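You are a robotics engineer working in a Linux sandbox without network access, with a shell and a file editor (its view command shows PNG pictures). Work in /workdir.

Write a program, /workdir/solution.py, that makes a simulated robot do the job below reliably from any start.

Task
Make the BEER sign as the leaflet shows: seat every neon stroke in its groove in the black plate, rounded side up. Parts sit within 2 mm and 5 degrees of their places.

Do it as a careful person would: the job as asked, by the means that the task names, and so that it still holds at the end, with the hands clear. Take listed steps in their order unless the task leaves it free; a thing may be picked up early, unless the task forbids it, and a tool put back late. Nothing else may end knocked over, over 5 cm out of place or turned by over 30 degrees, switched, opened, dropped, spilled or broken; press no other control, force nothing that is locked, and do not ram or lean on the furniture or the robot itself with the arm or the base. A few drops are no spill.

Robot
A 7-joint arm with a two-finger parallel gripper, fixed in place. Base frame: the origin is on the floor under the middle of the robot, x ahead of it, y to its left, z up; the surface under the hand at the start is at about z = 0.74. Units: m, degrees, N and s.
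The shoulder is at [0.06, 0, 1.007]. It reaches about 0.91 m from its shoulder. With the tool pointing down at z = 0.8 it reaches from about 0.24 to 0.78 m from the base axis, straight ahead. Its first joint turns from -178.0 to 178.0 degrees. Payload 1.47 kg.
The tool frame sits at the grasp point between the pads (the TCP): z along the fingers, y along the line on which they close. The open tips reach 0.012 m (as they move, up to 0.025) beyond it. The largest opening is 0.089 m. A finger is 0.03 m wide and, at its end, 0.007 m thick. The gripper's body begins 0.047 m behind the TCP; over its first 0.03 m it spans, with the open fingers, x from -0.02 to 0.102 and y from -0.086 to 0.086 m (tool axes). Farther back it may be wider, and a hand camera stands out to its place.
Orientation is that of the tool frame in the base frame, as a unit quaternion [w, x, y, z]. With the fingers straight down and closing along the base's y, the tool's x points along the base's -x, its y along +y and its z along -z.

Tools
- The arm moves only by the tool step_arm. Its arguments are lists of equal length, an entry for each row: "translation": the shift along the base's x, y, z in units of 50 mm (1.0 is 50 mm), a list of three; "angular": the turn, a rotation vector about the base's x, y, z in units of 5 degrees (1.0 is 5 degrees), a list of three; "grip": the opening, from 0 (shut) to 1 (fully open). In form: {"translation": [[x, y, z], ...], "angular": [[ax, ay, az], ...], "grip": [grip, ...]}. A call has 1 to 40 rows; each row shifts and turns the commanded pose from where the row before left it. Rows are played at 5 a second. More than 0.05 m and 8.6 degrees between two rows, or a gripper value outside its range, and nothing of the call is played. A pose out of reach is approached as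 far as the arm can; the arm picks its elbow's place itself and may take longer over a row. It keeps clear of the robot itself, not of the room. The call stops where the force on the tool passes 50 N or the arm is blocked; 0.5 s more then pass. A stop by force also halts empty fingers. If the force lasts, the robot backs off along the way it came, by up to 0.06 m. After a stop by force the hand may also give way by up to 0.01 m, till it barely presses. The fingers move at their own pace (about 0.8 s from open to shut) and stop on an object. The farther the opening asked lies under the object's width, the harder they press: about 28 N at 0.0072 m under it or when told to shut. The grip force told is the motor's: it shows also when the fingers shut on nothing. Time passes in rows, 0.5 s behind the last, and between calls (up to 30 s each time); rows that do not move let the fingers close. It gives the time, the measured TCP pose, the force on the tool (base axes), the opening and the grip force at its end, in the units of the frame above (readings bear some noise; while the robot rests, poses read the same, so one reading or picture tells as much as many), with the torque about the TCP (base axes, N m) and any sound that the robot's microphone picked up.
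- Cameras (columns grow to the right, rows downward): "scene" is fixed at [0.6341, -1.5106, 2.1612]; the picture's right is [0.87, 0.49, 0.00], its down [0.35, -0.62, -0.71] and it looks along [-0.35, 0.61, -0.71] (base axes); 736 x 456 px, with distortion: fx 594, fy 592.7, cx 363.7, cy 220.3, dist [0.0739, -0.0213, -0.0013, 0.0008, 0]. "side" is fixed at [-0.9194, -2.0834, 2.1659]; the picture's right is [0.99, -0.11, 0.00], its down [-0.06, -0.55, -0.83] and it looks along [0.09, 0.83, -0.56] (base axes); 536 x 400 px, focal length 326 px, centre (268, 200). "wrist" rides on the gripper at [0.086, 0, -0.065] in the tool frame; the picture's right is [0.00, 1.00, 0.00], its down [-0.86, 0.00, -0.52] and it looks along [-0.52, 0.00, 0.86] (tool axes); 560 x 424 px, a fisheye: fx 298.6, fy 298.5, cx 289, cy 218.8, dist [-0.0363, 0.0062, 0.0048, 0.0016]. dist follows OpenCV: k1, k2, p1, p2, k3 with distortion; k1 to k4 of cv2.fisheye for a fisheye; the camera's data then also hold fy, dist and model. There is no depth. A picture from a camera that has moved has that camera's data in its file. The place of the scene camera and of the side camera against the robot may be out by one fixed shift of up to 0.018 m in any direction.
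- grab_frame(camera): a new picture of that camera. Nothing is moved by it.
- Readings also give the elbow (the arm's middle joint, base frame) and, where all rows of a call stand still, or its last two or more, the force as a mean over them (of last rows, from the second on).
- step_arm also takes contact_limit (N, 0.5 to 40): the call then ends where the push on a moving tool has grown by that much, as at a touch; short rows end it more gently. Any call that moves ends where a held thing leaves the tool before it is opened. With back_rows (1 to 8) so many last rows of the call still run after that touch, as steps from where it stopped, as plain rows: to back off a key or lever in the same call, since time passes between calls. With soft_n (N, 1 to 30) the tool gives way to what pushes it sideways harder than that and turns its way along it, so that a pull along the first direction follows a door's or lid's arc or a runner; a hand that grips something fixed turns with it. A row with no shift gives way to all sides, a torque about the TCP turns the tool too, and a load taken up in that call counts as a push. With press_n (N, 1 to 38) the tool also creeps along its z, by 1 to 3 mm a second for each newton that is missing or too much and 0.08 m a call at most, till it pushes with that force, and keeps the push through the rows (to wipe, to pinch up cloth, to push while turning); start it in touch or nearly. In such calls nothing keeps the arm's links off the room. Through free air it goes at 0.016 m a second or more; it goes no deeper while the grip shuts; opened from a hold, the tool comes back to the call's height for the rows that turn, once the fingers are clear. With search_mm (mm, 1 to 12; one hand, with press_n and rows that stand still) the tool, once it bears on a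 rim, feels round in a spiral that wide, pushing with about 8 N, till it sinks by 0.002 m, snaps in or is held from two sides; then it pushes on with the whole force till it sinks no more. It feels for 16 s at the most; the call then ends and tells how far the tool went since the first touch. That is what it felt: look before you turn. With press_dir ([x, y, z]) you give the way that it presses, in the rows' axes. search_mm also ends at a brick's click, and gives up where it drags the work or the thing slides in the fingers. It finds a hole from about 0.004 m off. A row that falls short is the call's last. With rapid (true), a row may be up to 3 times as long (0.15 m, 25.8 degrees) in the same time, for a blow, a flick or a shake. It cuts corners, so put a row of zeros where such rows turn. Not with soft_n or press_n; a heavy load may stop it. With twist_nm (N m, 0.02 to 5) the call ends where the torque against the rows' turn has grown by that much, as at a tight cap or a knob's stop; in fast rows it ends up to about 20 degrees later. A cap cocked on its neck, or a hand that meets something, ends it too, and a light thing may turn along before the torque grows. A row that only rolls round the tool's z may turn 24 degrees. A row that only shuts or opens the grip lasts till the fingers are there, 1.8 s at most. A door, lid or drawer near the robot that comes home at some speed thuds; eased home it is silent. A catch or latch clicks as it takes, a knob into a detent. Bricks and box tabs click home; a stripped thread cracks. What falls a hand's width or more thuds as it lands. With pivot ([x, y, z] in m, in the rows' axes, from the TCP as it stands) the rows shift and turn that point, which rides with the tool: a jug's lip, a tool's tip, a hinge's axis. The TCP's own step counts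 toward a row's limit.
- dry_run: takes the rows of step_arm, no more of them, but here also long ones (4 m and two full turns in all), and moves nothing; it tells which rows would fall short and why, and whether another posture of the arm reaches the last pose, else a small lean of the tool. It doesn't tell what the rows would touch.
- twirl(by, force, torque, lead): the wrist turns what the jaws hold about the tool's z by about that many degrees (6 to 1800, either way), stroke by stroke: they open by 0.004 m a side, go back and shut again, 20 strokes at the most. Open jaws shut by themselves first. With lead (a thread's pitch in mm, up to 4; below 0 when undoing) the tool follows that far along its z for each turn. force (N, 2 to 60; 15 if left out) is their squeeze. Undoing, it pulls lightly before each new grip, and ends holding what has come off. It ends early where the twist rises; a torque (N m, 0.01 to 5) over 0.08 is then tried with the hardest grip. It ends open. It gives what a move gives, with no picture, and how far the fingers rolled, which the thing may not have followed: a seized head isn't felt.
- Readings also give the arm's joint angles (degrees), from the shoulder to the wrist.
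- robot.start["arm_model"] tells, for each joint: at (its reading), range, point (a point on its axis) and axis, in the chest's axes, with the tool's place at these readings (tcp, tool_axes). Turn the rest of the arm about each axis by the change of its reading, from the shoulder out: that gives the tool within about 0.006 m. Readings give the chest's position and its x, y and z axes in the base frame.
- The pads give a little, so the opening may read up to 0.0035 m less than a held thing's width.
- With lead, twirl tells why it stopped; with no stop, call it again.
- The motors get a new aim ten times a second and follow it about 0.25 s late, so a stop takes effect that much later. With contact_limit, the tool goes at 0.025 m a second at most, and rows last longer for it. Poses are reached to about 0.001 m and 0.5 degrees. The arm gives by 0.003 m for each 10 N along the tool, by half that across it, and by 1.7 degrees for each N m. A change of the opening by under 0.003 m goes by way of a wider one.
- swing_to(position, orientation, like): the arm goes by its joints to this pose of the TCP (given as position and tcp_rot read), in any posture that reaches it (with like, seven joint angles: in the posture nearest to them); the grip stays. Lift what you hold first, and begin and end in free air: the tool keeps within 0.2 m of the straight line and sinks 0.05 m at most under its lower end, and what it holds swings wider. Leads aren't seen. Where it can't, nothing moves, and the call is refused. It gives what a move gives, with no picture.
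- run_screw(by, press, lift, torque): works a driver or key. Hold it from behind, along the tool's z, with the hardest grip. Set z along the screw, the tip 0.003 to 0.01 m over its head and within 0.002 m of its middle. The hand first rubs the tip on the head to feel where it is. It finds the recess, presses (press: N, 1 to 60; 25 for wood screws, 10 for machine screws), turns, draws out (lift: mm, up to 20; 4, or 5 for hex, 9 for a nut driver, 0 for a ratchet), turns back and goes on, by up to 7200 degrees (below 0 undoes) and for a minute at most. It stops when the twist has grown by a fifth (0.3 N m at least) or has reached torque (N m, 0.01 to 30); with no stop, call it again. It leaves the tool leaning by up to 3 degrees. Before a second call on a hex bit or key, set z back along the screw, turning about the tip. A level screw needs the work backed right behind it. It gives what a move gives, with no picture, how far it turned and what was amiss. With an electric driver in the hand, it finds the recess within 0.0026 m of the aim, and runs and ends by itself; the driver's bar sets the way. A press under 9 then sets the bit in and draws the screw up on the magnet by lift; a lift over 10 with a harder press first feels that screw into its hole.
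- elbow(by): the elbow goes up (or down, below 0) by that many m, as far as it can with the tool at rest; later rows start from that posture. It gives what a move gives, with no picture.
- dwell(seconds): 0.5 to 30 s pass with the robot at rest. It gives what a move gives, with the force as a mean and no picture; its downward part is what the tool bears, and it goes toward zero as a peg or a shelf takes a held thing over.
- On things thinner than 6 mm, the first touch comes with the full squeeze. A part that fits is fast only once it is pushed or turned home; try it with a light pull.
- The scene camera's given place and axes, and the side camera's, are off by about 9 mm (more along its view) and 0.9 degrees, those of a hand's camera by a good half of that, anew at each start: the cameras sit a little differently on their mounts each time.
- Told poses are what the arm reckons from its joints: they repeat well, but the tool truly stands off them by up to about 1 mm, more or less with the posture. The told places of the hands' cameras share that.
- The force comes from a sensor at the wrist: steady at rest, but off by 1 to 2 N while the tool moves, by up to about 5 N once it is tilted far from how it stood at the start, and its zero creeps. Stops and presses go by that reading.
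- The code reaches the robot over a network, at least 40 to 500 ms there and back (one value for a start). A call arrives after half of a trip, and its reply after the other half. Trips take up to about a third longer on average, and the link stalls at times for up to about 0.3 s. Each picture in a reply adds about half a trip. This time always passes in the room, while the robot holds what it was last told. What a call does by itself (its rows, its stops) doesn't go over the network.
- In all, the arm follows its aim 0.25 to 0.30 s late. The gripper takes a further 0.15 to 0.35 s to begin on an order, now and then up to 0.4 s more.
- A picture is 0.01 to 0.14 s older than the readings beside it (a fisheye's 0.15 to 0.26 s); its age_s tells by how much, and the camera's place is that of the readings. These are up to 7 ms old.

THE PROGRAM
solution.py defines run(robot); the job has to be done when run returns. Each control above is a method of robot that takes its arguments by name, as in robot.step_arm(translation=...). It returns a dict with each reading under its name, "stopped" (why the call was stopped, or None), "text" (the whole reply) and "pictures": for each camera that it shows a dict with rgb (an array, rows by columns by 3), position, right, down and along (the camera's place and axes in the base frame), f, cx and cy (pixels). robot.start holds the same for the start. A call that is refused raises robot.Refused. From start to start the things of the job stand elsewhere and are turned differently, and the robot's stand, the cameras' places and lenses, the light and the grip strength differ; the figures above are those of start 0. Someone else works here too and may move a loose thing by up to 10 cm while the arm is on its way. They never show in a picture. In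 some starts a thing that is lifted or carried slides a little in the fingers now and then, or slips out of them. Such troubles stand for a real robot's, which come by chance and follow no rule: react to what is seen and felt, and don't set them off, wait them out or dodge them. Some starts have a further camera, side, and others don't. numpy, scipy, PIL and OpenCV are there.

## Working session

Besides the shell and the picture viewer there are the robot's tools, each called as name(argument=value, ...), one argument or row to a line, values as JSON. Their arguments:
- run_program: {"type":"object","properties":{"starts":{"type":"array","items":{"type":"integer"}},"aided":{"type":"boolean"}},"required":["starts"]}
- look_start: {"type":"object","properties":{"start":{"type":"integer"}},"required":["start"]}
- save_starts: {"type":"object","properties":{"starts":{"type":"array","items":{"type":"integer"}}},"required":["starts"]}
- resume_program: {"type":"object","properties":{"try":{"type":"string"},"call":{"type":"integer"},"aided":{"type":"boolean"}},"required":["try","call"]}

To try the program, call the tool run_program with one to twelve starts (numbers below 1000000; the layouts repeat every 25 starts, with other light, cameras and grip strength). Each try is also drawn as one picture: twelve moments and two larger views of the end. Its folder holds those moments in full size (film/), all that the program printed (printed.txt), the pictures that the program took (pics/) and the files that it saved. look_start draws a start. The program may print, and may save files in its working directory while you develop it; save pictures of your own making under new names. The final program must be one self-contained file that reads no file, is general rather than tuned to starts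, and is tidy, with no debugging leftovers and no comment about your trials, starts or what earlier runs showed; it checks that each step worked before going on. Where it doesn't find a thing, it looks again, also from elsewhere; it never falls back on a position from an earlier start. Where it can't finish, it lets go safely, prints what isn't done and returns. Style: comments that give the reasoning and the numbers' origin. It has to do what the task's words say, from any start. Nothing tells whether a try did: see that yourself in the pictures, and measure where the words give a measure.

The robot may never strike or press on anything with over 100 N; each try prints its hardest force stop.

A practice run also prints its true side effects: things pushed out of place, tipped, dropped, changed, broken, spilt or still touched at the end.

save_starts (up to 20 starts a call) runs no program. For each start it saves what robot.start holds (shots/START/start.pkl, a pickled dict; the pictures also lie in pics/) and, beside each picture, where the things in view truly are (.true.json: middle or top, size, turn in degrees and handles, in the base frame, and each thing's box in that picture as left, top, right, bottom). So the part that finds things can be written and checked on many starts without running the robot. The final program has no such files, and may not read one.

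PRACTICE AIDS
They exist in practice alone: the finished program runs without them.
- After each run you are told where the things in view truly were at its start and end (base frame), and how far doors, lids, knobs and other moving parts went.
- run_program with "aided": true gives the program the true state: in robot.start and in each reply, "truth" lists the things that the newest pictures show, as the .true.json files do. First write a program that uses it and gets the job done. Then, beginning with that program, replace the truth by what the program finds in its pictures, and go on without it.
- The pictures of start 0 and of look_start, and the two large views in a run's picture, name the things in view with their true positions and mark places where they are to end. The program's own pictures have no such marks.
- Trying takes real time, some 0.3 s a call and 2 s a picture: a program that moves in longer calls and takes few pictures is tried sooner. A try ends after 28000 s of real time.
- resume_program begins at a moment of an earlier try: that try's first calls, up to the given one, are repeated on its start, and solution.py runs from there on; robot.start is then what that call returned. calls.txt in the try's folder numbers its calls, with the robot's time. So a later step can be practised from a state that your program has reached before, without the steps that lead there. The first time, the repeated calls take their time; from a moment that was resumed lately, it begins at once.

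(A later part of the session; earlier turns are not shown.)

```bash
cd /workdir && sed -n 520,1000p solution.py
```

```text
    band = 300 * WALL_SEEN * facing / norm(sight, axis=1) / norm(np.cross(sight, tangents), axis=1)
    near = norm(sight[:, :2], axis=1) < 2.2 * eye[2]
    steep = near & (RIM_IS_OUTLINE | (abs(facing) < 1.2 * eye[2]))
    foot = steep & (band > 1.5) & ~RIM_IS_OUTLINE
    rim = foot | (steep & (band < 0.5))
    return (np.r_[RIMS[rim], RIMS[foot] - WALL_SEEN * UP], np.r_[tangents[rim], tangents[foot]],
            np.r_[RIM_FACES[rim], RIM_FACES[foot]], np.r_[-1.0 * foot[rim], np.ones(foot.sum())])


def stroke_edges(shape):
    """The edge model of a stroke: its two sides as seen from the eye, and its cut ends."""
    centre, along, left = shape.stations(2.0)
    rings = shape.skin(2.0)
    stations = np.arange(1, len(centre) - 1)

    def edges(eye):
        spot = np.c_[((eye - centre) * left).sum(1), np.full(len(centre), eye[2])][stations, None]
        to_rim, to_middle = PROFILE - spot, [0, HEIGHT / 2] - spot
        angle = np.arctan2(to_middle[..., 0] * to_rim[..., 1] - to_middle[..., 1] * to_rim[..., 0],
                           (to_middle * to_rim).sum(2))
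        one, other = rings[stations, angle.argmin(1)], rings[stations, angle.argmax(1)]
        falls = -np.ones(len(stations))
        parts = [(a, along[stations], a - b, falls) for a, b in ((one, other), (other, one))]
        for end, outward in ((0, -along[0]), (-1, along[-1])):
            ring, onward = rings[end], np.roll(rings[end], -1, 0)
            points, tangents = (ring + onward) / 2, unit(onward - ring)
            sight = unit(eye - points)
            skin_shows = (sight * np.cross(tangents, along[end])).sum(1) > 0.1
            # A cut face is duller than the skin, but may be lighter or darker than the ground.
            use = (skin_shows | (sight @ outward > 0.25)) & (abs((sight * tangents).sum(1)) < 0.85)
            across = np.tile(outward, (use.sum(), 1))
            parts.append((points[use], tangents[use], across, -1.0 * skin_shows[use]))
        parts = [np.concatenate(column) for column in zip(*parts)]
        if shape.straight:
            return parts
        rays = parts[0][:, None] + unit(eye - parts[0])[:, None] * np.arange(3, 40, 3)[:, None]
        free = ~shape.contains(rays).any(1)
        return [column[free] for column in parts]

    return edges


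EDGES = {shape: stroke_edges(shape) for shape in SHAPES}
# The mix of red, green and blue in which things of each colour stand out.
SIGNALS = {"white": np.ones(3) / 3, "green": np.array([-1.0, 1, 0]),
           "blue": np.array([-1.0, 0, 1]), "orange": np.array([1.0, 0, -1])}


class Matches:
    """For each edge point of a model, the picture's steepest step within reach pixels of it."""

    def __init__(self, view, place, model, signal, mask, reach, least=4.0):
        local = inv(view.eye) @ place
        points, tangents, across, sign = model(inv(local)[:3, 3])
        at = view.pixels(moved(local, points))
        seen = sample(mask, at[None], cv2.INTER_NEAREST)[0] > 0 if len(at) else np.zeros(0, bool)
        self.view, self.points, self.sign, at = view, points[seen], sign[seen], at[seen]
        along = unit(view.pixels(moved(local, self.points + 0.1 * tangents[seen])) - at)
        self.normal = np.c_[-along[:, 1], along[:, 0]]
        side = view.pixels(moved(local, self.points + 0.1 * across[seen])) - at
        self.normal *= np.where((side * self.normal).sum(1) < 0, -1, 1)[:, None]
        self.found, self.weight = at, np.zeros(len(at))
        if not len(at):
            return
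        offsets = np.arange(-reach - 1, reach + 1.01, 0.5)
        line = at[:, None] + self.normal[:, None] * offsets[:, None]
        rgb = np.mean([sample(view.rgb, line + k * along[:, None], cv2.INTER_CUBIC)
                       for k in (-1.5, -0.5, 0.5, 1.5)], axis=0)
        # In percent of the brightness there, so that shadows matter little.
        profile = 100 * (rgb @ SIGNALS[signal]) / (rgb.mean((1, 2))[:, None] + 25)
        slope, offsets = profile[:, 2:] - profile[:, :-2], offsets[1:-1]
        slope = np.where(sign[seen, None] == 0, abs(slope), slope * sign[seen, None])
        slope *= sample(mask, line[:, 1:-1], cv2.INTER_NEAREST)
        best = slope.argmax(1)
        inside = best.clip(1, len(offsets) - 2)
        before, peak, after = (slope[np.arange(len(at)), inside + k] for k in (-1, 0, 1))
        bend = np.minimum(before - 2 * peak + after, -1e-6)     # of a parabola through the three
        shift = offsets[inside] + 0.25 * (before - after) / bend
        good = (best == inside) & (peak > least)
        self.found = at + self.normal * np.where(good, shift, 0)[:, None]
        self.weight = np.where(good, np.minimum(peak / (2.5 * least), 1), 0)

    def misses(self, local, lens=None):
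        at = self.view.pixels(moved(local, self.points), lens)
        return ((at - self.found) * self.normal).sum(1)

    def agree(self, place, within=1.0):
        return (self.weight > 0) & (abs(self.misses(inv(self.view.eye) @ place)) < within)


def adjust(misses, x, spread, scale):
    """A robust Gauss-Newton step on x, which is expected within spread of zero."""
    base = misses(x)
    slopes = np.stack([(misses(x + d) - base) / 1e-3 for d in 1e-3 * np.eye(len(x))], 1)
    prior, step = np.asarray(spread, float) ** -2, np.zeros(len(x))
    for _ in range(5):
        weight = 1 / (1 + ((base + slopes @ step) / scale) ** 2)
        step = -np.linalg.solve(slopes.T @ (slopes * weight[:, None]) + np.diag(prior),
                                slopes.T @ (weight * base) + prior * x)
    return x + step


class Fit:
    """The pose near guess at which a model's edges lie on those of one or more pictures.

    spread tells how far it may be shifted along and turned about the axes of pivot, a frame
    on the model. support is the share of the edge points in view that the pictures bear out;
    merit also counts how plainly and how closely they do.
    """

    def __init__(self, views, masks, guess, model, signal, spread, reaches,
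                 least=4.0, pivot=np.eye(4)):
        # A seventh unknown takes up that blur and shading make a thing look fatter or thinner.
        x, spread = np.zeros(7), np.r_[spread, 0.5]

        def place(v):
            return guess @ pivot @ pose(*v[:6]) @ inv(pivot)

        def misses(m, v):
            return m.misses(inv(m.view.eye) @ place(v)) + v[6] * m.sign

        for reach in reaches:
            found = [Matches(view, place(x), model, signal, mask, reach, least)
                     for view, mask in zip(views, masks)]
            x = adjust(lambda v: np.concatenate([m.weight * misses(m, v) for m in found]),
                       x, spread, 0.3 * reach)
        self.pose = place(x)
        self.points = np.concatenate([m.points for m in found])
        weight = np.concatenate([m.weight for m in found])
        miss = np.concatenate([misses(m, x) for m in found])
        self.agree = (weight > 0) & (abs(miss) < 1.2)
        self.support = self.agree.sum() / max(len(miss), 15)
        self.merit = (weight / (1 + (miss / 0.5) ** 2)).sum() / max(len(miss), 15)


def green_pixels(view):
    r, g, b = np.moveaxis(cv2.blur(view.rgb, (3, 3)) + 8, 2, 0)
    return ((g > 1.2 * r) & (g > 0.95 * b)).astype(np.float32)


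def spot_plate(view, top):
    """A rough pose of the plate, as the hole that it makes in the green of the mat, or None."""
    cell = 5.0
    points = grid(pose(400, 100, top), 700, 900, cell)
    at = view.project(points)
    green = sample(green_pixels(view) * view.clear, at)
    best = (0.0, None)
    for turn in range(0, 180, 3):
        distance = plate_distance(grid(pose(rz=-turn), 200, 200, cell))
        pattern = ((distance > 0) & (distance < 20)) - 2.0 * (distance < -8)
        pattern /= (pattern > 0).sum()
        score = cv2.filter2D(green, -1, pattern, borderType=cv2.BORDER_CONSTANT)
        if score.max() > best[0]:
            best = (score.max(), pose(*points.reshape(-1, 3)[score.argmax()], rz=turn))
    return best[1] if best[0] > 0.2 else None


def camera_over(point, height, way, lean):
    """The tool pose that puts the camera over a point; at a lean of 31 it looks straight down."""
    tool = pose(rz=way) @ pose(ry=-lean) @ FINGERS_DOWN
    tool[:3, 3] = point + height * UP - tool[:3, :3] @ NOMINAL_CAMERA
    return tool


def calibrate(camera, views, plate):
    """Fit the camera's mount and lens and the plate's pose to pictures from several sides."""
    # The mount is told to within some 5 mm and half a degree; the plate lies level.
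    spread = np.r_[6, 6, 6, 1, 1, 1, 20, 20, 4, 0.1, 0.1, 5, 1, 1, 1, 0.2]

    def refine(x, plate, model, signal, reaches):
        def misses(m, v):
            return m.misses(inv(m.view.told @ pose(*v[:6])) @ plate @ pose(*v[6:12]), v[12:])

        for reach in reaches:
            camera.mount, camera.lens = pose(*x[:6]), x[12:]
            found = [Matches(view, plate @ pose(*x[6:12]), model, signal, view.without([]), reach)
                     for view in views]
            x = adjust(lambda v: np.concatenate([m.weight * misses(m, v) for m in found]),
                       x, spread, 0.3 * reach)
        camera.mount, camera.lens = pose(*x[:6]), x[12:]
        return np.concatenate([m.agree(plate @ pose(*x[6:12])) for m in found]).mean(), x, plate

    _, x, _ = refine(np.zeros(16), plate, outline_edges, "green", (30, 20, 10, 5, 3))
    plate, x[6:12] = plate @ pose(*x[6:12]), 0
    # The outline is the same after half a turn; the letters are not.
    both = [refine(x, turned, plate_edges, "white", (3,)) for turned in (plate, plate @ HALF_TURN)]
    _, x, plate = max(both, key=lambda result: result[0])
    support, x, plate = refine(x, plate, plate_edges, "white", (2.5, 2, 1.5))
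    return plate @ pose(*x[6:12]), support


# ---------------------------------------------------------------------------
# Finding the leaflet and the loose strokes
# ---------------------------------------------------------------------------

# The leaflet stands like a tent: half its width, how far back its ridge and its rear foot
# are, and its height.
LEAFLET_HALF, LEAFLET_RIDGE, LEAFLET_DEPTH, LEAFLET_HEIGHT = 212.0, 150.0, 180.0, 268.0
REEL_RADIUS, REEL_HEIGHT = 78.0, 40.0
GOOD_MATCH = 0.45       # a stroke that stands free matches its patch in the map by 0.8 or more


def disc(diameter):
    return cv2.getStructuringElement(cv2.MORPH_ELLIPSE, (diameter, diameter))


def grown(mask, diameter):
    return cv2.dilate(mask.astype(np.uint8), disc(diameter)) > 0


def opened(image, diameter):
    return cv2.morphologyEx(image, cv2.MORPH_OPEN, disc(diameter))


def spot_leaflet(view, table):
    """How plainly a bright edge 420 long shows behind the plate, and the pose of its middle."""
    best = (0.0, None)
    for turn in np.arange(-20, 20.1, 0.5):
        points = grid(table @ pose(0, 270, 4, rz=turn), 400, 130, 2.0)
        at = view.project(points)
        bright = cv2.blur(100 * np.log(sample(view.rgb, at).mean(2) + 25), (3, 3))
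        seen = cv2.erode(sample(view.clear, at, cv2.INTER_NEAREST), disc(9))
        step = np.clip(np.roll(bright, -2, 0) - np.roll(bright, 2, 0), -10, 40) * seen
        step[:3] = step[-3:] = 0
        score = cv2.blur(step, (211, 1), borderType=cv2.BORDER_CONSTANT)
        if score.max() > best[0]:
            best = (score.max(), pose(*points.reshape(-1, 3)[score.argmax()] - 4 * UP,
                                      rz=bearing(table[:3, 0]) + turn))
    return best


def table_distance(points):
    """How far points (plate axes) lie beyond the sides or the front edge of the 1200 wide table."""
    return np.maximum(abs(points[..., 0]) - 600, -203 - points[..., 1])


def mat_distance(points):
    return np.maximum(abs(points[..., 0]) - 171, abs(points[..., 1]) - 154)


class TopView:
    """Pictures joined into one map of the table, sharp at the height of the strokes' round tops."""

    HALF = np.array([630, 340])

    def __init__(self, views, room):
        self.table, self.frame = room.table, room.table @ pose(0, 110, 12)
        self.points = grid(self.frame, *self.HALF, 1.0)
        self.local = moved(inv(room.table), self.points)
        self.off_plate = room.off_plate(self.points)
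        self.bare = ((np.minimum(mat_distance(self.local), self.off_plate) > 10)
                     & (table_distance(self.local) < -12))
        # On the plate a stroke's top is some 8 higher, whether it is seated, stands or lies.
        self.points[..., 2] += np.clip(8 - self.off_plate / 2, 0, 8)
        cover, rgb = np.full(self.bare.shape, 1e-9), np.zeros(self.points.shape)
        for view in views:
            at, eye = view.project(self.points), view.eye[:3, 3]
            seen = sample(view.clear, at, cv2.INTER_NEAREST)
            cv2.fillConvexPoly(seen, self.hidden_by(room.leaflet, eye), 0)
            # Steep sights count most, as they show little of the flanks; seams are faded.
            steep = (eye[2] - self.frame[2, 3]) / norm(self.points - eye, axis=2)
            fade = np.clip(cv2.distanceTransform(seen, cv2.DIST_L2, 3) - 2, 0, 30) / 30
            weight = fade * np.maximum(steep ** 6 - 0.02, 0)
            # Exposure and colour cast change from picture to picture; the table's grey does not.
            colours = sample(view.rgb, at)
            gain = 150 / np.median(np.r_[colours[self.bare & (weight > 0)], [[150] * 3]], axis=0)
            cover += weight
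            rgb += gain * weight[..., None] * colours
        self.rgb = cv2.GaussianBlur((rgb / cover[..., None]).astype(np.float32), (0, 0), 0.8)
        # A stroke may jut out over the front edge.
        self.valid = ~grown((cover < 1e-4) | (table_distance(self.local + [0, 25, 0]) > 0), 5)
        self.reels = self.find_reels()
        for reel in self.reels:     # its strip looks like strokes; nothing behind it is in reach
            x, y, _ = np.moveaxis(self.local - moved(inv(room.table), reel), 2, 0)
            self.valid &= np.hypot(x, np.minimum(y, 0)) > REEL_RADIUS + 15
        self.rises = self.contrasts()
        # Each patch is cut at half of its own height, which gives its true ends.
        self.masks = {colour: (rise > 10) & (rise > 0.5 * cv2.dilate(rise, disc(21)))
                      for colour, rise in self.rises.items()}

    def hidden_by(self, leaflet, eye):
        """The outline of what the leaflet hides from this eye."""
        eye = moved(inv(self.frame), eye)
        share = min(1.0, 0.9 * eye[2] / LEAFLET_HEIGHT)     # what is lower than the eye
        sides = (-LEAFLET_HALF - 3, LEAFLET_HALF + 3)
        corners = moved(inv(self.frame) @ leaflet, np.r_[
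            box(sides, (-2, LEAFLET_DEPTH), (0,)),
            box(sides, (share * LEAFLET_RIDGE, LEAFLET_DEPTH), (share * LEAFLET_HEIGHT,))])
        shade = eye[:2] + (corners[:, :2] - eye[:2]) * eye[2] / (eye[2] - corners[:, 2:])
        return cv2.convexHull((shade + self.HALF).astype(np.int32))

    def find_reels(self):
        """The middles of the reels of spare strip at the back, by their dark hubs, 45 across."""
        bright = 100 * np.log(self.rgb.max(2) + 25)
        dark = cv2.morphologyEx(bright, cv2.MORPH_BLACKHAT, np.ones((71, 71), np.uint8)) > 35
        dark &= self.valid & (self.local[..., 1] > 240) & (table_distance(self.local) < 0)
        cores = cv2.erode(dark.astype(np.uint8), disc(27), borderValue=0)
        hubs = cv2.connectedComponentsWithStats(cores)[3][1:]
        # A hub stands higher than the map's plane, so it shows some 20 too far back.
        return [moved(self.frame, [*(hub - self.HALF - [0, 20]), 0]) for hub in hubs]

    def contrasts(self):
        """For each colour, how far each cell stands out in it. Strokes reach 20 to 40."""
        r, g, b = np.moveaxis(100 * np.log(self.rgb + 25), 2, 0)
        bright, grey = (r + g + b) / 3, self.valid & (abs(r - b) < 22) & (abs(g - r) < 15)
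        table = np.median(bright[self.bare & grey])
        for shadow in (25, 3):      # the table's own brightness, without what is darker by so much
            lit = np.float32(grey & self.bare & (bright > table - shadow))
            table = ((cv2.blur(bright * lit, (81, 81)) + 0.01 * table)
                     / (cv2.blur(lit, (81, 81)) + 0.01))
        # The ground is what is left when things under 27 wide are taken away.
        ground = opened(np.where(grown(~grey, 11), table, bright), 27)
        rises = {"white": (bright - np.maximum(ground, table - 8 * (self.off_plate > 0))) * grey}
        r, g, b = np.moveaxis(self.rgb, 2, 0)
        for colour, signal in (("blue", np.minimum(b - r, 5 * (b - g))), ("orange", r - b)):
            signal = signal.clip(0) / 3.5
            rises[colour] = (signal - opened(signal, 27)) * self.valid
        return rises

    def covered(self, strokes):
        """The cells over these strokes."""
        mask = np.zeros(self.valid.shape, np.uint8)
        for stroke in strokes:
            for piece in moved(inv(self.frame), stroke.pieces())[..., :2] + self.HALF:
                cv2.fillConvexPoly(mask, cv2.convexHull(np.rint(piece).astype(np.int32)), 1)
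        return mask > 0

    def shows(self, stroke):
        """Whether a stroke is where it is thought to be, or lies under another there."""
        return grown(sum(self.masks.values()), 5)[self.covered([stroke])].mean() > 0.8

    def new_strokes(self, shapes, known):
        """Strokes of these shapes, stood on the table, for what the known ones leave unexplained.

        The likeliest come first, each with how well it matches its patch, from -1 to 1.
        """
        taken, found = grown(self.covered(known), 3), []
        for colour in {shape.colour for shape in shapes}:
            kinds = [shape for shape in SHAPES if shape in shapes and shape.colour == colour]
            fresh = opened((self.masks[colour] & ~taken).astype(np.uint8), 3)
            # A patch's middle counts a little more, which centres a stroke in a wide one.
            gain = 1 + 0.02 * cv2.distanceTransform(fresh, cv2.DIST_L2, 3)
            # Patches up to 14 apart may be one stroke that lies across another.
            _, labels, stats, _ = cv2.connectedComponentsWithStats(cv2.dilate(fresh, disc(15)))
            for label, (x, y, width, height, _) in enumerate(stats[1:], 1):
                window = np.s_[max(y - 12, 0):y + height + 12, max(x - 12, 0):x + width + 12]
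                corner = self.frame @ pose(*([window[1].start, window[0].start] - self.HALF), -12)
                own = (labels[window] == label) & (fresh[window] > 0)
                first = True
                while (own := own & ~taken[window]).sum() > (50 if first else 100):
                    worth = np.where(own, gain[window], np.where(taken[window], 0, -1))
                    guesses = [lay_over(worth, shape) for shape in kinds]
                    _, match, stroke = max(guesses, key=lambda guess: guess[0])
                    # A stroke that rests on another shows smeared, so each patch gets one guess.
                    if match < GOOD_MATCH and not first:
                        break
                    stroke.pose, first = corner @ stroke.pose, False
                    cells = self.covered([stroke])
                    likelihood = (1 + match) * np.percentile(self.rises[colour][cells], 75)
                    if likelihood > 12:     # a smeared stroke has 18, a plain one over 50
                        found.append((likelihood, match, stroke))
                    taken |= grown(cells, 7)
        return [(match, stroke) for _, match, stroke in sorted(found, key=lambda f: -f[0])]


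def lay_over(worth, shape):
    """The stroke that covers the most worth in a map, as (the sum, the mean, the stroke)."""
    centre, _, left = shape.stations(3.0)
    half = 2.3 * left       # the bright middle, without the dim edges
    outline = np.r_[centre + half, (centre - half)[::-1]] - shape.middle
    best = (-np.inf, None)
    for turn in np.arange(0, 180 if shape.straight else 360, min(4.0, 300 / shape.length)):
        corners = moved(pose(rz=turn), outline)[:, :2]
        half = np.ceil(abs(corners).max(0)).astype(int)
        pattern = np.zeros(2 * half[::-1] + 1, np.float32)
        cv2.fillPoly(pattern, [np.rint(16 * (corners + half)).astype(np.int32)], 1.0, shift=4)
        # Beyond the map each cell counts -1.
        mean = cv2.filter2D(np.float32(worth + 1), -1, pattern / pattern.sum(),
                            borderType=cv2.BORDER_CONSTANT) - 1
        _, peak, _, at = cv2.minMaxLoc(mean)
        if peak > best[0]:
            best = (peak, Stroke(shape, pose(*at, rz=turn) @ pose(*-shape.middle)))
    return best[0] * shape.length, *best


def end_support(shape, fit):
    """The share of borne-out points at the worse of the cut ends in view; 0 if none is in view."""
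    index = shape.tree.query(fit.points[:, :2])[1]
    ends = [fit.agree[index == end] for end in (0, len(shape.line) - 1)]
    return min((end.mean() for end in ends if len(end) >= 5), default=0.0)


def copper_shows(view, shape, place):
    """From 0 to 1: whether a cut end has its two contacts, 4.4 and 9 up and some 30 % redder."""
    centre, _, left = shape.stations(2.0)
    points = [[centre[end] + y * left[end] + z * UP for y in (0, -2.5, 2.5)]
              for end in (0, -1) for z in (4.4, 9.0)]
    rgb = sample(view.rgb, view.project(moved(place, points))) + 10
    red = np.log(rgb[..., 0] / rgb[..., 2])
    return np.clip((red[:, 0] - red[:, 1:].max(1)).reshape(2, 2).min(1).max() / 0.15, 0, 1)


def fit_in_hand(view, shape, grasp, guess, slack):
    """Where a held stroke is. The pads fix its side and its way, but it may slide and roll."""
    spread = (2, 0.7, 0.05, 3, 0.2, 0.3) if shape.straight else (2, 1, 0.05, 0.2, 0.2, 2)
    scores = {}
    for slide in range(-slack, slack + 1, 2):
        slid = along_arc(slide) if shape is ARC else grasp.pads @ pose(x=slide) @ inv(grasp.pads)
        fit = Fit([view], [view.clear], guess @ slid, EDGES[shape], shape.colour,
                  spread, (4, 3, 2), pivot=grasp.pads)
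        # Only some 15 points on a cut end tell of a slide, so a long one needs several of them.
        # A white stroke's grey end may be lost in the plate's sheen; its contacts are not.
        scores[fit] = (10 * (shape.colour == "white") * copper_shows(view, shape, fit.pose)
                       - (~fit.agree).sum() - 0.4 * abs(slide))
    return max(scores, key=scores.get)


def fit_plate(view, guesses, strokes):
    """The best fit of the plate: where it was, else level and up to 8 from one of these poses.

    A true fit has a support of 0.6 to 1, a false one of 0.1 to 0.4.
    """
    def fit_from(guess, spread):
        return Fit([view], [mask], guess, plate_edges, "white", spread, (5, 3, 2))

    mask = view.without(strokes)
    best = fit_from(guesses[0], (1, 1, 0.3, 0.05, 0.05, 0.1))      # the arm's readings err so much
    if best.support > 0.7:
        return best
    shifts = box((0, 4, -4), (0, 4, -4), (0,))
    other = max((fit_from(guess @ pose(*shift), (2, 2, 0.3, 0.1, 0.1, 0.7))
                 for guess in guesses for shift in shifts), key=lambda fit: fit.support)
    return other if other.support > max(best.support + 0.15, 0.5) else best


def squared(shape, place):
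    """A straight stroke's pose, rolled about its middle to stand or, from 25 degrees on, to lie."""
    if not shape.straight:
        return place
    along, top = place[:3, 0], place[:3, 2]
    side = unit(np.cross(UP, along))
    frame = pose(*moved(place, HEIGHT / 2 * UP))
    frame[:3, :3] = np.c_[along, side, np.cross(along, side)]
    if top @ frame[:3, 2] > np.cos(np.radians(25)):
        return frame @ pose(z=-HEIGHT / 2)
    return frame @ pose(z=-WIDTH / 2, rz=180 * (top @ side > 0)) @ LYING


def shading(views, stroke):
    """How far a lying stroke's flank near its foot differs from the rest in brightness.

    That is by 1.5 % if the foot is truly on that side, and by 4 % if the round top is.
    """
    heights, lengths = np.arange(2, 11.6, 0.5), np.linspace(-0.4, 0.4, 20) * stroke.shape.length
    points = moved(stroke.pose, box(lengths, (WIDTH / 2,), heights)).reshape(len(lengths), -1, 3)
    flat, misses = heights >= 4.5, []
    for view in views:
        bright = 100 * np.log(sample(view.rgb, view.project(points)).mean((0, 2)) + 25)
        misses.append(bright - np.polyval(np.polyfit(heights[flat], bright[flat], 1), heights))
    return np.abs(misses)[:, heights < 4].mean()


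def fit_stroke(views, stroke, room):
    """The stroke near this one, however it has come to rest, from several pictures; or None."""
    shape, gap, fits = stroke.shape, room.others(stroke), []
    ground = pose(*stroke.middle[:2], room.table[2, 3], rz=bearing(stroke.pose[:3, 0]))
    postures = [pose(*-shape.middle)] + shape.straight * [LYING, HALF_TURN @ LYING]
    masks = [view.clear for view in views]
    # Guesses ever farther from the map's, at any height and tilt that a stroke underneath can give.
    tilt = 1.5 * np.degrees(np.arctan(HEIGHT / norm(np.ptp(shape.line, axis=0))))
    tumbles = np.random.default_rng(0).uniform(-1, 1, (200 // len(postures), 6))
    growth = np.linspace(0, 1, len(tumbles))[:, None] ** 0.5
    tumbles[:, [0, 1, 3, 4, 5]] *= growth * [14, 14, 25, tilt, tilt]
    tumbles[:, 2] = 12 + 14 * tumbles[:, 2]

    def fit_from(shift, posture, free):
        fit = Fit(views, masks, ground @ pose(*shift) @ posture, EDGES[shape], shape.colour,
                  (5, 5, 5 * free, 10 * free, 10 * free, 8), (10, 7, 4, 3, 2), 2.0, inv(posture))
        return fit, Stroke(shape, fit.pose).core

    # Flat on the table, the mat or the plate. Three unknowns fewer are worth a little merit.
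```

```bash
cd /workdir && cat ends.py; python3 ends.py runs/034_start200 runs/034_start201 runs/034_start202 runs/034_start203 runs/034_start204 runs/034_start205 2>&1 | tail -3; ls runs/034_start200
```

```text
import sys,glob,cv2,numpy as np
ims=[]
for r in sys.argv[1:]:
    f=sorted(glob.glob(f'runs/{r}/pics/*wrist.png'))[-1]
    im=cv2.imread(f)[40:330,60:460]
    im=cv2.resize(im,None,fx=1.25,fy=1.25,interpolation=cv2.INTER_CUBIC)
    cv2.putText(im,r,(5,20),0,0.6,(0,0,255),2); ims.append(im)
while len(ims)%3: ims.append(0*ims[0])
cv2.imwrite('v/a.png',np.vstack([np.hstack(ims[i:i+3]) for i in range(0,len(ims),3)]))
    f=sorted(glob.glob(f'runs/{r}/pics/*wrist.png'))[-1]
      ~~~~~~~~~~~~~~~~~~~~~~~~~~~~~~~~~~~~~~~~~~~~~~^^^^
IndexError: list index out of range
calls.txt
film
film.png
pics
printed.txt
solution.py
```

```bash
cd /workdir && sed -n 1000,1450p solution.py
```

```text
    # Flat on the table, the mat or the plate. Three unknowns fewer are worth a little merit.
    for shift, posture in product(box((0,), (0, 8, -8), (0, 2, PLATE_TOP)), postures):
        fit, core = fit_from(shift, posture, 0.001)
        if abs(room.headroom(core) - WIDTH / 2) < 0.5 and gap(core) > 0:
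            fit.merit += 0.05
            fits.append(fit)
    # Tilted, if something can hold it so. A true fit has a merit of 0.6 to 0.8.
    for count, (shift, posture) in enumerate(product(tumbles, postures)):
        fit, core = fit_from(shift, posture, 1.0)
        if room.headroom(core) > -3 and gap(core) > 0 and (gap(core) < 8 or room.on_plate(core)):
            fits.append(fit)
        if count > 30 and any(fit.merit > 0.6 for fit in fits):
            break
    best = max(fits, key=lambda fit: fit.merit, default=None)
    if best is None or best.support < 0.45:
        return None
    found = {fit: Stroke(shape, squared(shape, fit.pose))
             for fit in fits if fit.merit > best.merit - 0.2}
    if found[best].lying:       # its outline is nearly the same on either side
        best = max((fit for fit in found if found[fit].lying),
                   key=lambda fit: fit.merit - 0.07 * shading(views, found[fit]))
    found = found[best]
    found.inspected = True
    found.support = Fit(views, masks, found.pose, EDGES[shape], shape.colour,
                        [0.1] * 6, (2,), 2.0).support
    return found


# ---------------------------------------------------------------------------
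# Planning: where to hold a stroke, and how to get there
# ---------------------------------------------------------------------------

TIP_HEIGHT = 6.3        # tips over a held stroke's foot: they must stay out of the 5 deep groove
CARRY_HEIGHT = 29.0     # a carried stroke's foot over the table; seated strokes reach to 23
FINGER_HALF, FINGER_THICKNESS = 15.0, 7.5

# Frames on the plate's edge, y outwards, where a lying stroke can be rolled off.
# Those on the board's straight ends come first.
BRINKS = np.array([pose(rz=turn) @ pose(x, 160) for x in (0, 35, -35) for turn in (90, -90)]
                  + [pose(rz=turn) @ pose(y=143) for turn in (180, 0, 202, 22, 158, -22)])


def span(low, high, step):
    return np.linspace(low, high, int(abs(high - low) / step) + 2)


@lru_cache
def hand_points(opening):
    """The hand above the fingers, in the tool frame: the links, the body, the camera, the wrist."""
    levels = ((opening / 2 + 22, (-18,)), (opening / 2 + 42, (-34,)),
              (opening / 4.4 + 66, (-52, -72, -95)))
    links = [box((-18, 0, 18), span(-half, half, 18), heights) for half, heights in levels]
    return np.vstack(links + [box(span(-22, 114, 20), span(-42, 42, 20), (-47,)),
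                              box(span(-40, 114, 20), span(-42, 42, 20), span(-77, -115, 25)),
                              box(span(-55, 55, 25), span(-55, 55, 25), span(-130, -320, 40))])


def finger_points(width, opening):
    """The outline of the room that the fingers' ends sweep between these two openings."""
    across = span(width / 2, opening / 2 + FINGER_THICKNESS, 4)
    return box(span(-FINGER_HALF, FINGER_HALF, 4), np.r_[across, -across],
               tip_depth(width) - np.array([0, 8, 16]))


class Grasp:
    """A way to hold a stroke. site lies on the ground, midway between the fingers, x along them.

    seats tells that the stroke can be seated as it is held; else it must be set down and taken
    anew. tips is the height of the fingers' lowest corner, play how much wider they are before
    they shut.
    """

    def __init__(self, site, width, cost, seats=False, pitch=0.0, roll=0.0, tips=2.0, play=9.0):
        self.width, self.opening, self.seats = width, width + play, seats
        # Rolled fingers tilt the stroke as they shut, so that costs more than pitched ones.
        self.cost = cost + (not seats) * (8 + abs(pitch) / 10 + abs(roll) / 4 + tips + (9 - play))
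        self.pads = site @ pose(z=9)
        corner = [FINGER_HALF, self.opening / 2 + FINGER_THICKNESS]
        tips += abs(np.sin(np.radians([pitch, roll]))) @ corner
        # Pitched fingers hold with their lower corners, so those go to the site.
        self.tool = (site @ pose(np.clip(-pitch / 3.5, -8, 8), 0, tips, rx=roll) @ pose(ry=pitch)
                     @ FINGERS_DOWN @ pose(z=-tip_depth(width)))


def grasp_sites(shape):
    """(site, width, cost, whether upright fingers can seat the stroke so) for a kind of stroke.

    To be seated, a stroke must show a cut end to the camera, which sees 100 along the tool's x.
    """
    turns = (np.eye(4), HALF_TURN)
    if shape is BOW:
        # Across both legs; or, just to fetch it, by one leg or between a leg's end and the bend.
        sites, outer = [(pose(x=-6), BOW_WIDTH, 0, True)], BOW_WIDTH / 2
        for side in (-1, 1):
            sites.append((pose(-12, BOW_RADIUS * side), WIDTH, 1, False))
            for angle, cost in ((41.5, 5), (53, 8)):    # at 41.5 the two contacts lie opposite
                frame = pose(rz=angle * side)
                corner = moved(inv(frame), [-BOW_LEG, outer * side, 0])
                middle = (corner + [0, -outer * side, 0]) / 2
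                sites.append((frame @ pose(*middle), abs(corner[1]) + outer, cost, False))
        return [(site @ turn, *rest) for site, *rest in sites for turn in turns]
    if shape is ARC:
        # Flat pads span the curve, which adds 0.8 to the width.
        return [(along_arc(-way * s) @ pose(y=-0.4) @ turn, WIDTH + 0.8, abs(s) / 15, s > 0)
                for s in (8, 22, 36, -20) for way, turn in zip((1, -1), turns)]
    offsets = {UPRIGHT: (0, 14, -14, 27, -27), LEG: (0, -7, -14), BAR: (-3, -9, 1),
               LINE: (50, 65, 80, 25, 0, -30)}
    sites = [(turn @ pose(x=x), WIDTH, rank / 2, shape.length / 2 - x < 100)
             for rank, x in enumerate(offsets[shape]) for turn in turns]
    if shape.length < FULL_OPENING - 20:
        sites += [(turn @ pose(rz=90), shape.length, 1.5, False) for turn in turns]
    return sites


@lru_cache
def grasps(shape, lying):
    """All ways to hold a stroke, the best first."""
    ways = []
    for site, width, cost, seats in grasp_sites(shape):
        if lying:
            # Its seat is the brink, where the fingers must push near its middle.
            seats = width == WIDTH and abs(site[0, 3]) < 28
            site, width = inv(LYING) @ site, max(width, HEIGHT)
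        if seats:
            ways.append(Grasp(site, width, cost, True, tips=2.0 if lying else TIP_HEIGHT))
        # Leaning adds reach; high tips and little play need less room.
        ways += [Grasp(site, width, cost, False, pitch, roll) for pitch in range(-48, 49, 8)
                 for roll in ((0, 7, -7, 14, -14) if width < 10 else (0,))]
        ways += [Grasp(site, width, cost, tips=tips, play=4.0)
                 for tips in ((2, 4) if lying else (2, 7, 10, 12.5))]
    if shape is BOW:
        # No finger fits between the two bows of the B, so one is seated by a leg. The leg is
        # shorter than a finger is wide; pitched by 22, the inner finger passes over the bend.
        ways += [Grasp(pose(-11, BOW_RADIUS * side), WIDTH, 1, True, -22, tips=TIP_HEIGHT - 0.3)
                 for side in (-1, 1)]
    return sorted(ways, key=lambda grasp: grasp.cost)


def level(place, grasp):
    """A held stroke's pose without its tilt, taken out about its foot under the pads."""
    foot = grasp.pads[:3, 3] * [1, 1, 0]
    return pose(*moved(place, foot), rz=bearing(place[:3, 0])) @ pose(*-foot)


class Room:
    """What is known of the work place, and what the hand can do in it."""

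    def __init__(self, plate):
        self.plate = plate
        self.table = pose(*(plate[:3, 3] - PLATE_TOP * UP), rz=bearing(plate[:3, 0]))
        self.leaflet = self.table @ pose(y=160)     # until it is seen: right behind the mat
        self.reels, self.loose = [], []
        self.seated = {}                            # the stroke for each groove that is done
        self.tried = []                             # grasps that did not do for the present groove

    @property
    def strokes(self):
        return self.loose + list(self.seated.values())

    def forget(self, stroke):
        self.loose = [s for s in self.loose if s is not stroke]
        self.seated = {groove: s for groove, s in self.seated.items() if s is not stroke}

    def follow_plate(self, plate):
        """The plate lies loose on its mat: take its new pose if a corner has clearly moved."""
        change = inv(self.plate) @ plate
        change = self.plate @ pose(*change[:2, 3], rz=bearing(change[:3, 0])) @ inv(self.plate)
        corners = moved(self.plate, box((-140, 140), (-70, 70), (0,)))
        if norm(moved(change, corners) - corners, axis=1).max() > 1.8:     # the arm errs by 1
            self.plate = change @ self.plate
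            for stroke in self.seated.values():
                stroke.pose = change @ stroke.pose

    # Distances

    def off_plate(self, points):
        return plate_distance(moved(inv(self.plate), points))

    def on_plate(self, core):
        return self.off_plate(core).min() < WIDTH / 2 + 2

    def headroom(self, points):
        """How far these points keep over the table, the mat and the plate."""
        local = moved(inv(self.table), points)
        ground = np.where(self.off_plate(points) < 1, PLATE_TOP, 2 * (mat_distance(local) < 0))
        return (local[:, 2] - ground).min()

    def clearance(self, points):
        """How far these points keep from the leaflet, the reels and the robot's own base."""
        x, y, z = moved(inv(self.leaflet), points).T
        face = (z * LEAFLET_RIDGE - y * LEAFLET_HEIGHT) / np.hypot(LEAFLET_RIDGE, LEAFLET_HEIGHT)
        gaps = [np.max([abs(x) - LEAFLET_HALF, face, z - LEAFLET_HEIGHT], axis=0),
                norm((points - SHOULDER)[:, :2], axis=1) - 85]
        gaps += [np.maximum(norm((points - reel)[:, :2], axis=1) - REEL_RADIUS, z - REEL_HEIGHT)
                 for reel in self.reels]
        return np.min(gaps)

    def others(self, stroke):
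        """A function that tells how far points keep from all strokes but this one."""
        cores = [s.core for s in self.strokes if s is not stroke]
        tree = cKDTree(np.vstack(cores + [SHOULDER]))
        return lambda points: tree.query(points)[0].min() - WIDTH / 2

    def is_bare(self, points, gap, margin):
        """Whether these points are over the bare table and keep a margin from other strokes."""
        local = moved(inv(self.table), points)
        return (mat_distance(local).min() > 8 and table_distance(local).max() < -25
                and self.off_plate(points).min() > 8
                and gap(points) > margin and self.clearance(points) > 15)

    def allows(self, tool, opening=0.0, margin=6.0, floor=CARRY_HEIGHT):
        """Whether the arm reaches this pose, with the hand's body clear of everything."""
        if spare_reach(tool) < 6 or abs(twist(tool)) > 160:
            return False
        hand = moved(tool, hand_points(opening))
        return self.clearance(hand) > margin and hand[:, 2].min() > self.table[2, 3] + floor

    # Places for strokes

    def seat_for(self, groove, grasp, gap):
        """The seated pose to aim at with this grasp, or None if the hand has no room there."""
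        turns = (np.eye(4), HALF_TURN) if groove.shape.straight else (np.eye(4),)
        fingers = finger_points(grasp.width, grasp.width + 5)
        seats = [self.plate @ groove.seat @ turn for turn in turns]
        seats = [seat for seat in seats if self.allows(seat @ grasp.tool, grasp.opening)
                 and gap(moved(seat @ grasp.tool, fingers)) > 1.0]
        return min(seats, key=lambda seat: abs(twist(seat @ grasp.tool)), default=None)

    def brink_for(self, shape, grasp, gap):
        """Where to lay a stroke to stand it up: its middle 3 inside the plate's edge; or None."""
        fingers = moved(LYING @ grasp.tool, finger_points(HEIGHT, HEIGHT + 5))
        lying = Stroke(shape, pose(y=-3) @ LYING).core
        standing = Stroke(shape, pose(0, 5, -10)).core
        for brink in self.plate @ (BRINKS[:2] if shape is LINE else BRINKS):
            if (self.allows(brink @ LYING @ grasp.tool, grasp.opening, 15)
                    and gap(moved(brink, np.r_[fingers - [0, 3, 1], fingers + [0, 5, -1]])) > 1.5
                    and gap(moved(brink, np.r_[lying, standing])) > WIDTH
                    and self.headroom(moved(brink, standing)) > 3):
                return brink @ pose(y=-3) @ LYING
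        return None

    def beside(self, stroke, grasp, seat):
        """A pose on the plate's flat top right by the groove, on the side with more room."""
        shifts = [(6, 7), (6, -7)] if stroke.shape is BOW else [(0, 9), (0, -9)]
        fingers = moved(grasp.tool, finger_points(grasp.width, grasp.width + 5))
        gap = self.others(stroke)

        def room_at(place):
            return (min(gap(moved(place, fingers)), 10)
                    + 3 * min(gap(Stroke(stroke.shape, place).core), 8))

        return max((seat @ pose(x, y, GROOVE_DEPTH) for x, y in shifts), key=room_at)

    def free_spot(self, stroke, held, opening, groove):
        """A bare place on the table for a held stroke, from where it can be seated; or None."""
        spots = moved(self.table, box(span(-520, 520, 25), span(-160, 200, 25), (0,)))
        ways = norm(spots - stroke.middle, axis=1) + 1.5 * norm(spots - self.plate[:3, 3], axis=1)
        turns = bearing(stroke.pose[:3, 0]) + np.r_[0, 30, -30, 60, -60, 90, -90, 135, -135, 180]
        fingers = moved(inv(held), finger_points(opening - 9, opening))
        own, gap = np.r_[stroke.shape.line[::8], fingers[::5]], self.others(stroke)
        for margin, spot, turn in product((22, 8), spots[np.argsort(ways)], turns):
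            place = pose(*spot, rz=turn) @ stroke.posture
            if (self.is_bare(moved(place, own), gap, margin)
                    and self.allows(place @ inv(held), opening)
                    and self.best_grasp(Stroke(stroke.shape, place), groove, gap, to_seat=True)):
                return place
        return None

    # What to do next

    def groove_for(self, stroke, groove):
        """The groove that a stroke is to end in: this one, if it fits there."""
        return next(g for g in [groove, *GROOVES]
                    if g.shape is stroke.shape and self.seated.get(g, stroke) is stroke)

    def best_grasp(self, stroke, groove, gap, to_seat=False):
        """(cost, grasp, seat) for a stroke, or None. seat is None if it must be taken anew."""
        best = None
        for grasp in grasps(stroke.shape, stroke.lying):
            if (best and grasp.cost > best[0]) or (to_seat and not grasp.seats):
                break
            tool = stroke.pose @ grasp.tool
            if not self.allows(tool, grasp.opening):
                continue
            fingers = moved(tool, finger_points(grasp.width, grasp.opening))
            room = gap(fingers)
            if room < 0.7 or self.headroom(fingers) < 0.3:
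                continue
            seat = None
            if grasp.seats and stroke.lying:
                seat = self.brink_for(stroke.shape, grasp, gap)
            elif grasp.seats:
                seat = self.seat_for(groove, grasp, gap)
            cost = (grasp.cost + 10 * (grasp.seats and seat is None) + (twist(tool) / 130) ** 2
                    + max(0.0, 4 - room) + 6 * self.tried.count(grasp))
            if not (to_seat and seat is None) and not (best and cost > best[0]):
                best = (cost, grasp, seat)
        return best

    def way_out(self, stroke, groove):
        """How the shut fingers can push a stroke lengthways into the open, or None.

        Gives the tool's poses at the start and the end, and the stroke's new pose.
        """
        gap = self.others(stroke)
        ground = pose(*stroke.middle[:2], stroke.bottom, rz=bearing(stroke.pose[:3, 0]))
        behind = np.ptp(stroke.shape.line[:, 0]) / 2 + FINGER_HALF + 5
        for length, turn, side, flip in product(range(10, 100, 10), (0, 180), (0, 5, -5), (0, 180)):
            frame = ground @ pose(rz=turn)
            way = frame[:3, 0]
            start = frame @ pose(-behind, side, 3 + tip_depth(0), rz=flip) @ FINGERS_DOWN
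            end, there = pose(*(length + 10) * way) @ start, pose(*length * way) @ stroke.pose
            shifts = span(0, length + 10, 5)[:, None, None] * way
            fingers = np.vstack(moved(start, finger_points(0, 0)) + shifts)
            core = np.vstack(stroke.core + shifts)
            # The stroke may graze what is beside it; the fingers may not.
            if (gap(fingers) > 1.5 and self.headroom(fingers) > 0.3
                    and gap(core) > 0 and self.headroom(core) > -3
                    and self.allows(start) and self.allows(end)
                    and self.best_grasp(Stroke(stroke.shape, there), groove, gap)):
                return start, end, pose(*5 * way) @ there       # 5 farther than needed
        return None

    def open_side(self, stroke):
        """A straight stroke's pose with its y towards the side where the fingers have more room."""
        def room_at(place):
            points = moved(place, box((-10, 10), span(10, 40, 5), (10,)))
            return min(self.others(stroke)(points), self.headroom(points))

        return max((stroke.pose, stroke.pose @ HALF_TURN), key=room_at)

    def upending(self, bow):
        """(grasp, frame on the ground, pose) to stand a bow on its legs' ends at that frame.

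        It has to be turned by more than 70 to stay up. The hand can lean by 22 with its camera
        underneath and by 58 the other way. The fingers keep just short of the legs' ends.
        """
        ways = (Grasp(pose(x=1.2), BOW_WIDTH, 0, pitch=22),
                Grasp(pose(x=-5.3, rz=180), BOW_WIDTH, 0, pitch=-58))
        for turn, grasp in product((0, 45, -45, 90, -90, 135, -135), ways):
            frame = bow.pose @ pose(rz=turn) @ pose(x=26)   # from there it falls to where it is
            place = frame @ pose(ry=-80) @ pose(x=BOW_LEG)
            if all(self.allows(p @ grasp.tool, grasp.opening, floor=HEIGHT + 4)
                   for p in (bow.pose, place)):
                return grasp, frame, place
        raise Setback("the hand has no room to turn the bow over")

    def next_move(self, groove):
        """The next step towards filling a groove: (stroke, grasp, seat) or (stroke, None, push)."""
        def plan(stroke):
            return self.best_grasp(stroke, self.groove_for(stroke, groove), self.others(stroke))

        # Whatever has come to lie on the plate is in the way, and goes first.
        strokes = ([s for s in self.loose if self.on_plate(s.core)]
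                   or [s for s in self.loose if s.shape is groove.shape])
        if not strokes:
            raise Setback("no stroke for it is in sight")
        plans = {stroke: found for stroke in strokes if (found := plan(stroke))}
        if plans:
            stroke = min(plans, key=lambda s: plans[s][0])
            return stroke, *plans[stroke][1:]
        # It is hemmed in. If it can't be pushed clear, a neighbour has to go, even a seated one.
        stroke = strokes[0]
        if push := self.way_out(stroke, self.groove_for(stroke, groove)):
            return stroke, None, push
        gaps = {other: cKDTree(other.core).query(stroke.core)[0].min() for other in self.strokes}
        for other in sorted(gaps, key=gaps.get):
            if gaps[other] < 2 * FINGER_HALF and (found := plan(other)):
                return other, found[1], None
        raise Setback("the fingers have no room at the stroke")

    # Poses and ways for the hand

    def fingertips_on(self, point, way, near):
        """The tool with its shut tips on a point, turned little from the pose near; or None."""
        tools = [pose(*(point + tip_depth(0) * UP), rz=way + turn) @ FINGERS_DOWN
                 for turn in (0, 180, 90, -90)]
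        along, across = (list(filter(self.allows, part)) for part in (tools[:2], tools[2:]))
        return min(along or across, key=lambda tool: abs(twist(tool) - twist(near)), default=None)

    def viewpoint(self, point, distance, turn=0.0, slant=0.0):
        """A tool pose that shows a point at about this slant from straight down; or None."""
        way = bearing(point - SHOULDER) + turn
        for more in (0, 10, -10, -20, 20, -30, 30, -40, 40):
            # The middle of the picture's free part lies 15 off the tool's z, towards the fingers.
            tool = pose(rz=way) @ pose(ry=min(slant - 15 - more, 25)) @ FINGERS_DOWN
            tool[:3, 3] = point - moved(tool, NOMINAL_CAMERA + distance * pose(ry=-15)[:3, 2])
            if self.allows(tool, margin=25):
                return tool
        return None

    def route(self, arm, goal, load=np.zeros((1, 3))):
        """The poses by way of which the hand, with these points of its load, gets to goal."""
        points, ends = np.r_[hand_points(60.0), load], (arm.aim, goal)

        def room_on(stops):
            legs = zip([arm.aim] + stops, stops + [goal])
            poses = [p for a, b in legs for p in arm.path(b, 25, a)]
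            return min(self.clearance(moved(p, points)) for p in poses)

        enough = min(15.0, *(self.clearance(moved(end, points)) - 1 for end in ends))
        height = max(end[2, 3] for end in ends) - self.table[2, 3]
        spots = moved(self.table, box(span(-450, 450, 60), span(-150, 150, 50), (height,)))
        best, most = [], room_on([])
        for spot in spots[np.argsort(sum(norm(spots - end[:3, 3], axis=1) for end in ends))]:
            if most >= enough:
                break
            # Go to a spot in the open without turning, turn there, and go on.
            stops = [pose(*(spot - end[:3, 3])) @ end for end in ends]
            stops = [p @ pose(rz=np.clip(twist(p), -155, 155) - twist(p)) for p in stops]
            if all(spare_reach(stop) > 6 for stop in stops) and (room := room_on(stops)) > most:
                best, most = stops, room
        return best + [goal]


# ---------------------------------------------------------------------------
# The job
# ---------------------------------------------------------------------------

TABLE_HEIGHT = 740.0    # as told; the plate's top is then seen and felt
TRIES = 14              # for each groove; moving a stroke counts as one, a setback as two
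SETBACKS = 20           # in all, before the job is given up

# Looks at the plate (turn, distance from its middle, height, lean), varied enough to tell the
# errors of the camera's mount from the plate's pose.
CALIBRATION = ((0, 30, 140, 0), (-90, 0, 220, 25), (-110, 40, 130, 0),
               (90, 0, 220, 25), (110, 40, 130, 0), (60, 110, 190, -15))

# Places on the table (plate axes) whose pictures from 320 away cover all of it steeply.
SURVEY = ((-240, 200), (-470, 200), (-470, -80), (-240, -80), (0, -110),
          (240, -80), (470, -80), (470, 200), (240, 200))


class Job:
    def __init__(self, robot):
        self.robot, self.arm = robot, Arm(robot)
        self.camera = Camera(self.arm)
        self.room = None
        self.held = None        # the pose of the held stroke in the tool frame
        self.surveys = 0

    # Moving

    def travel(self, goal, load=np.zeros((1, 3)), **options):
        """To goal, round the leaflet; False if it fell short. The rest lets pictures catch up."""
        arm, room = self.arm, self.room
        if arm.wound_up() and not arm.holding:
            way = bearing(room.table[:3, 3] - SHOULDER)
            arm.move(*room.route(arm, facing(way)))
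            arm.face(way)
        return arm.move(*room.route(arm, goal, load), rest=2, **options)
```

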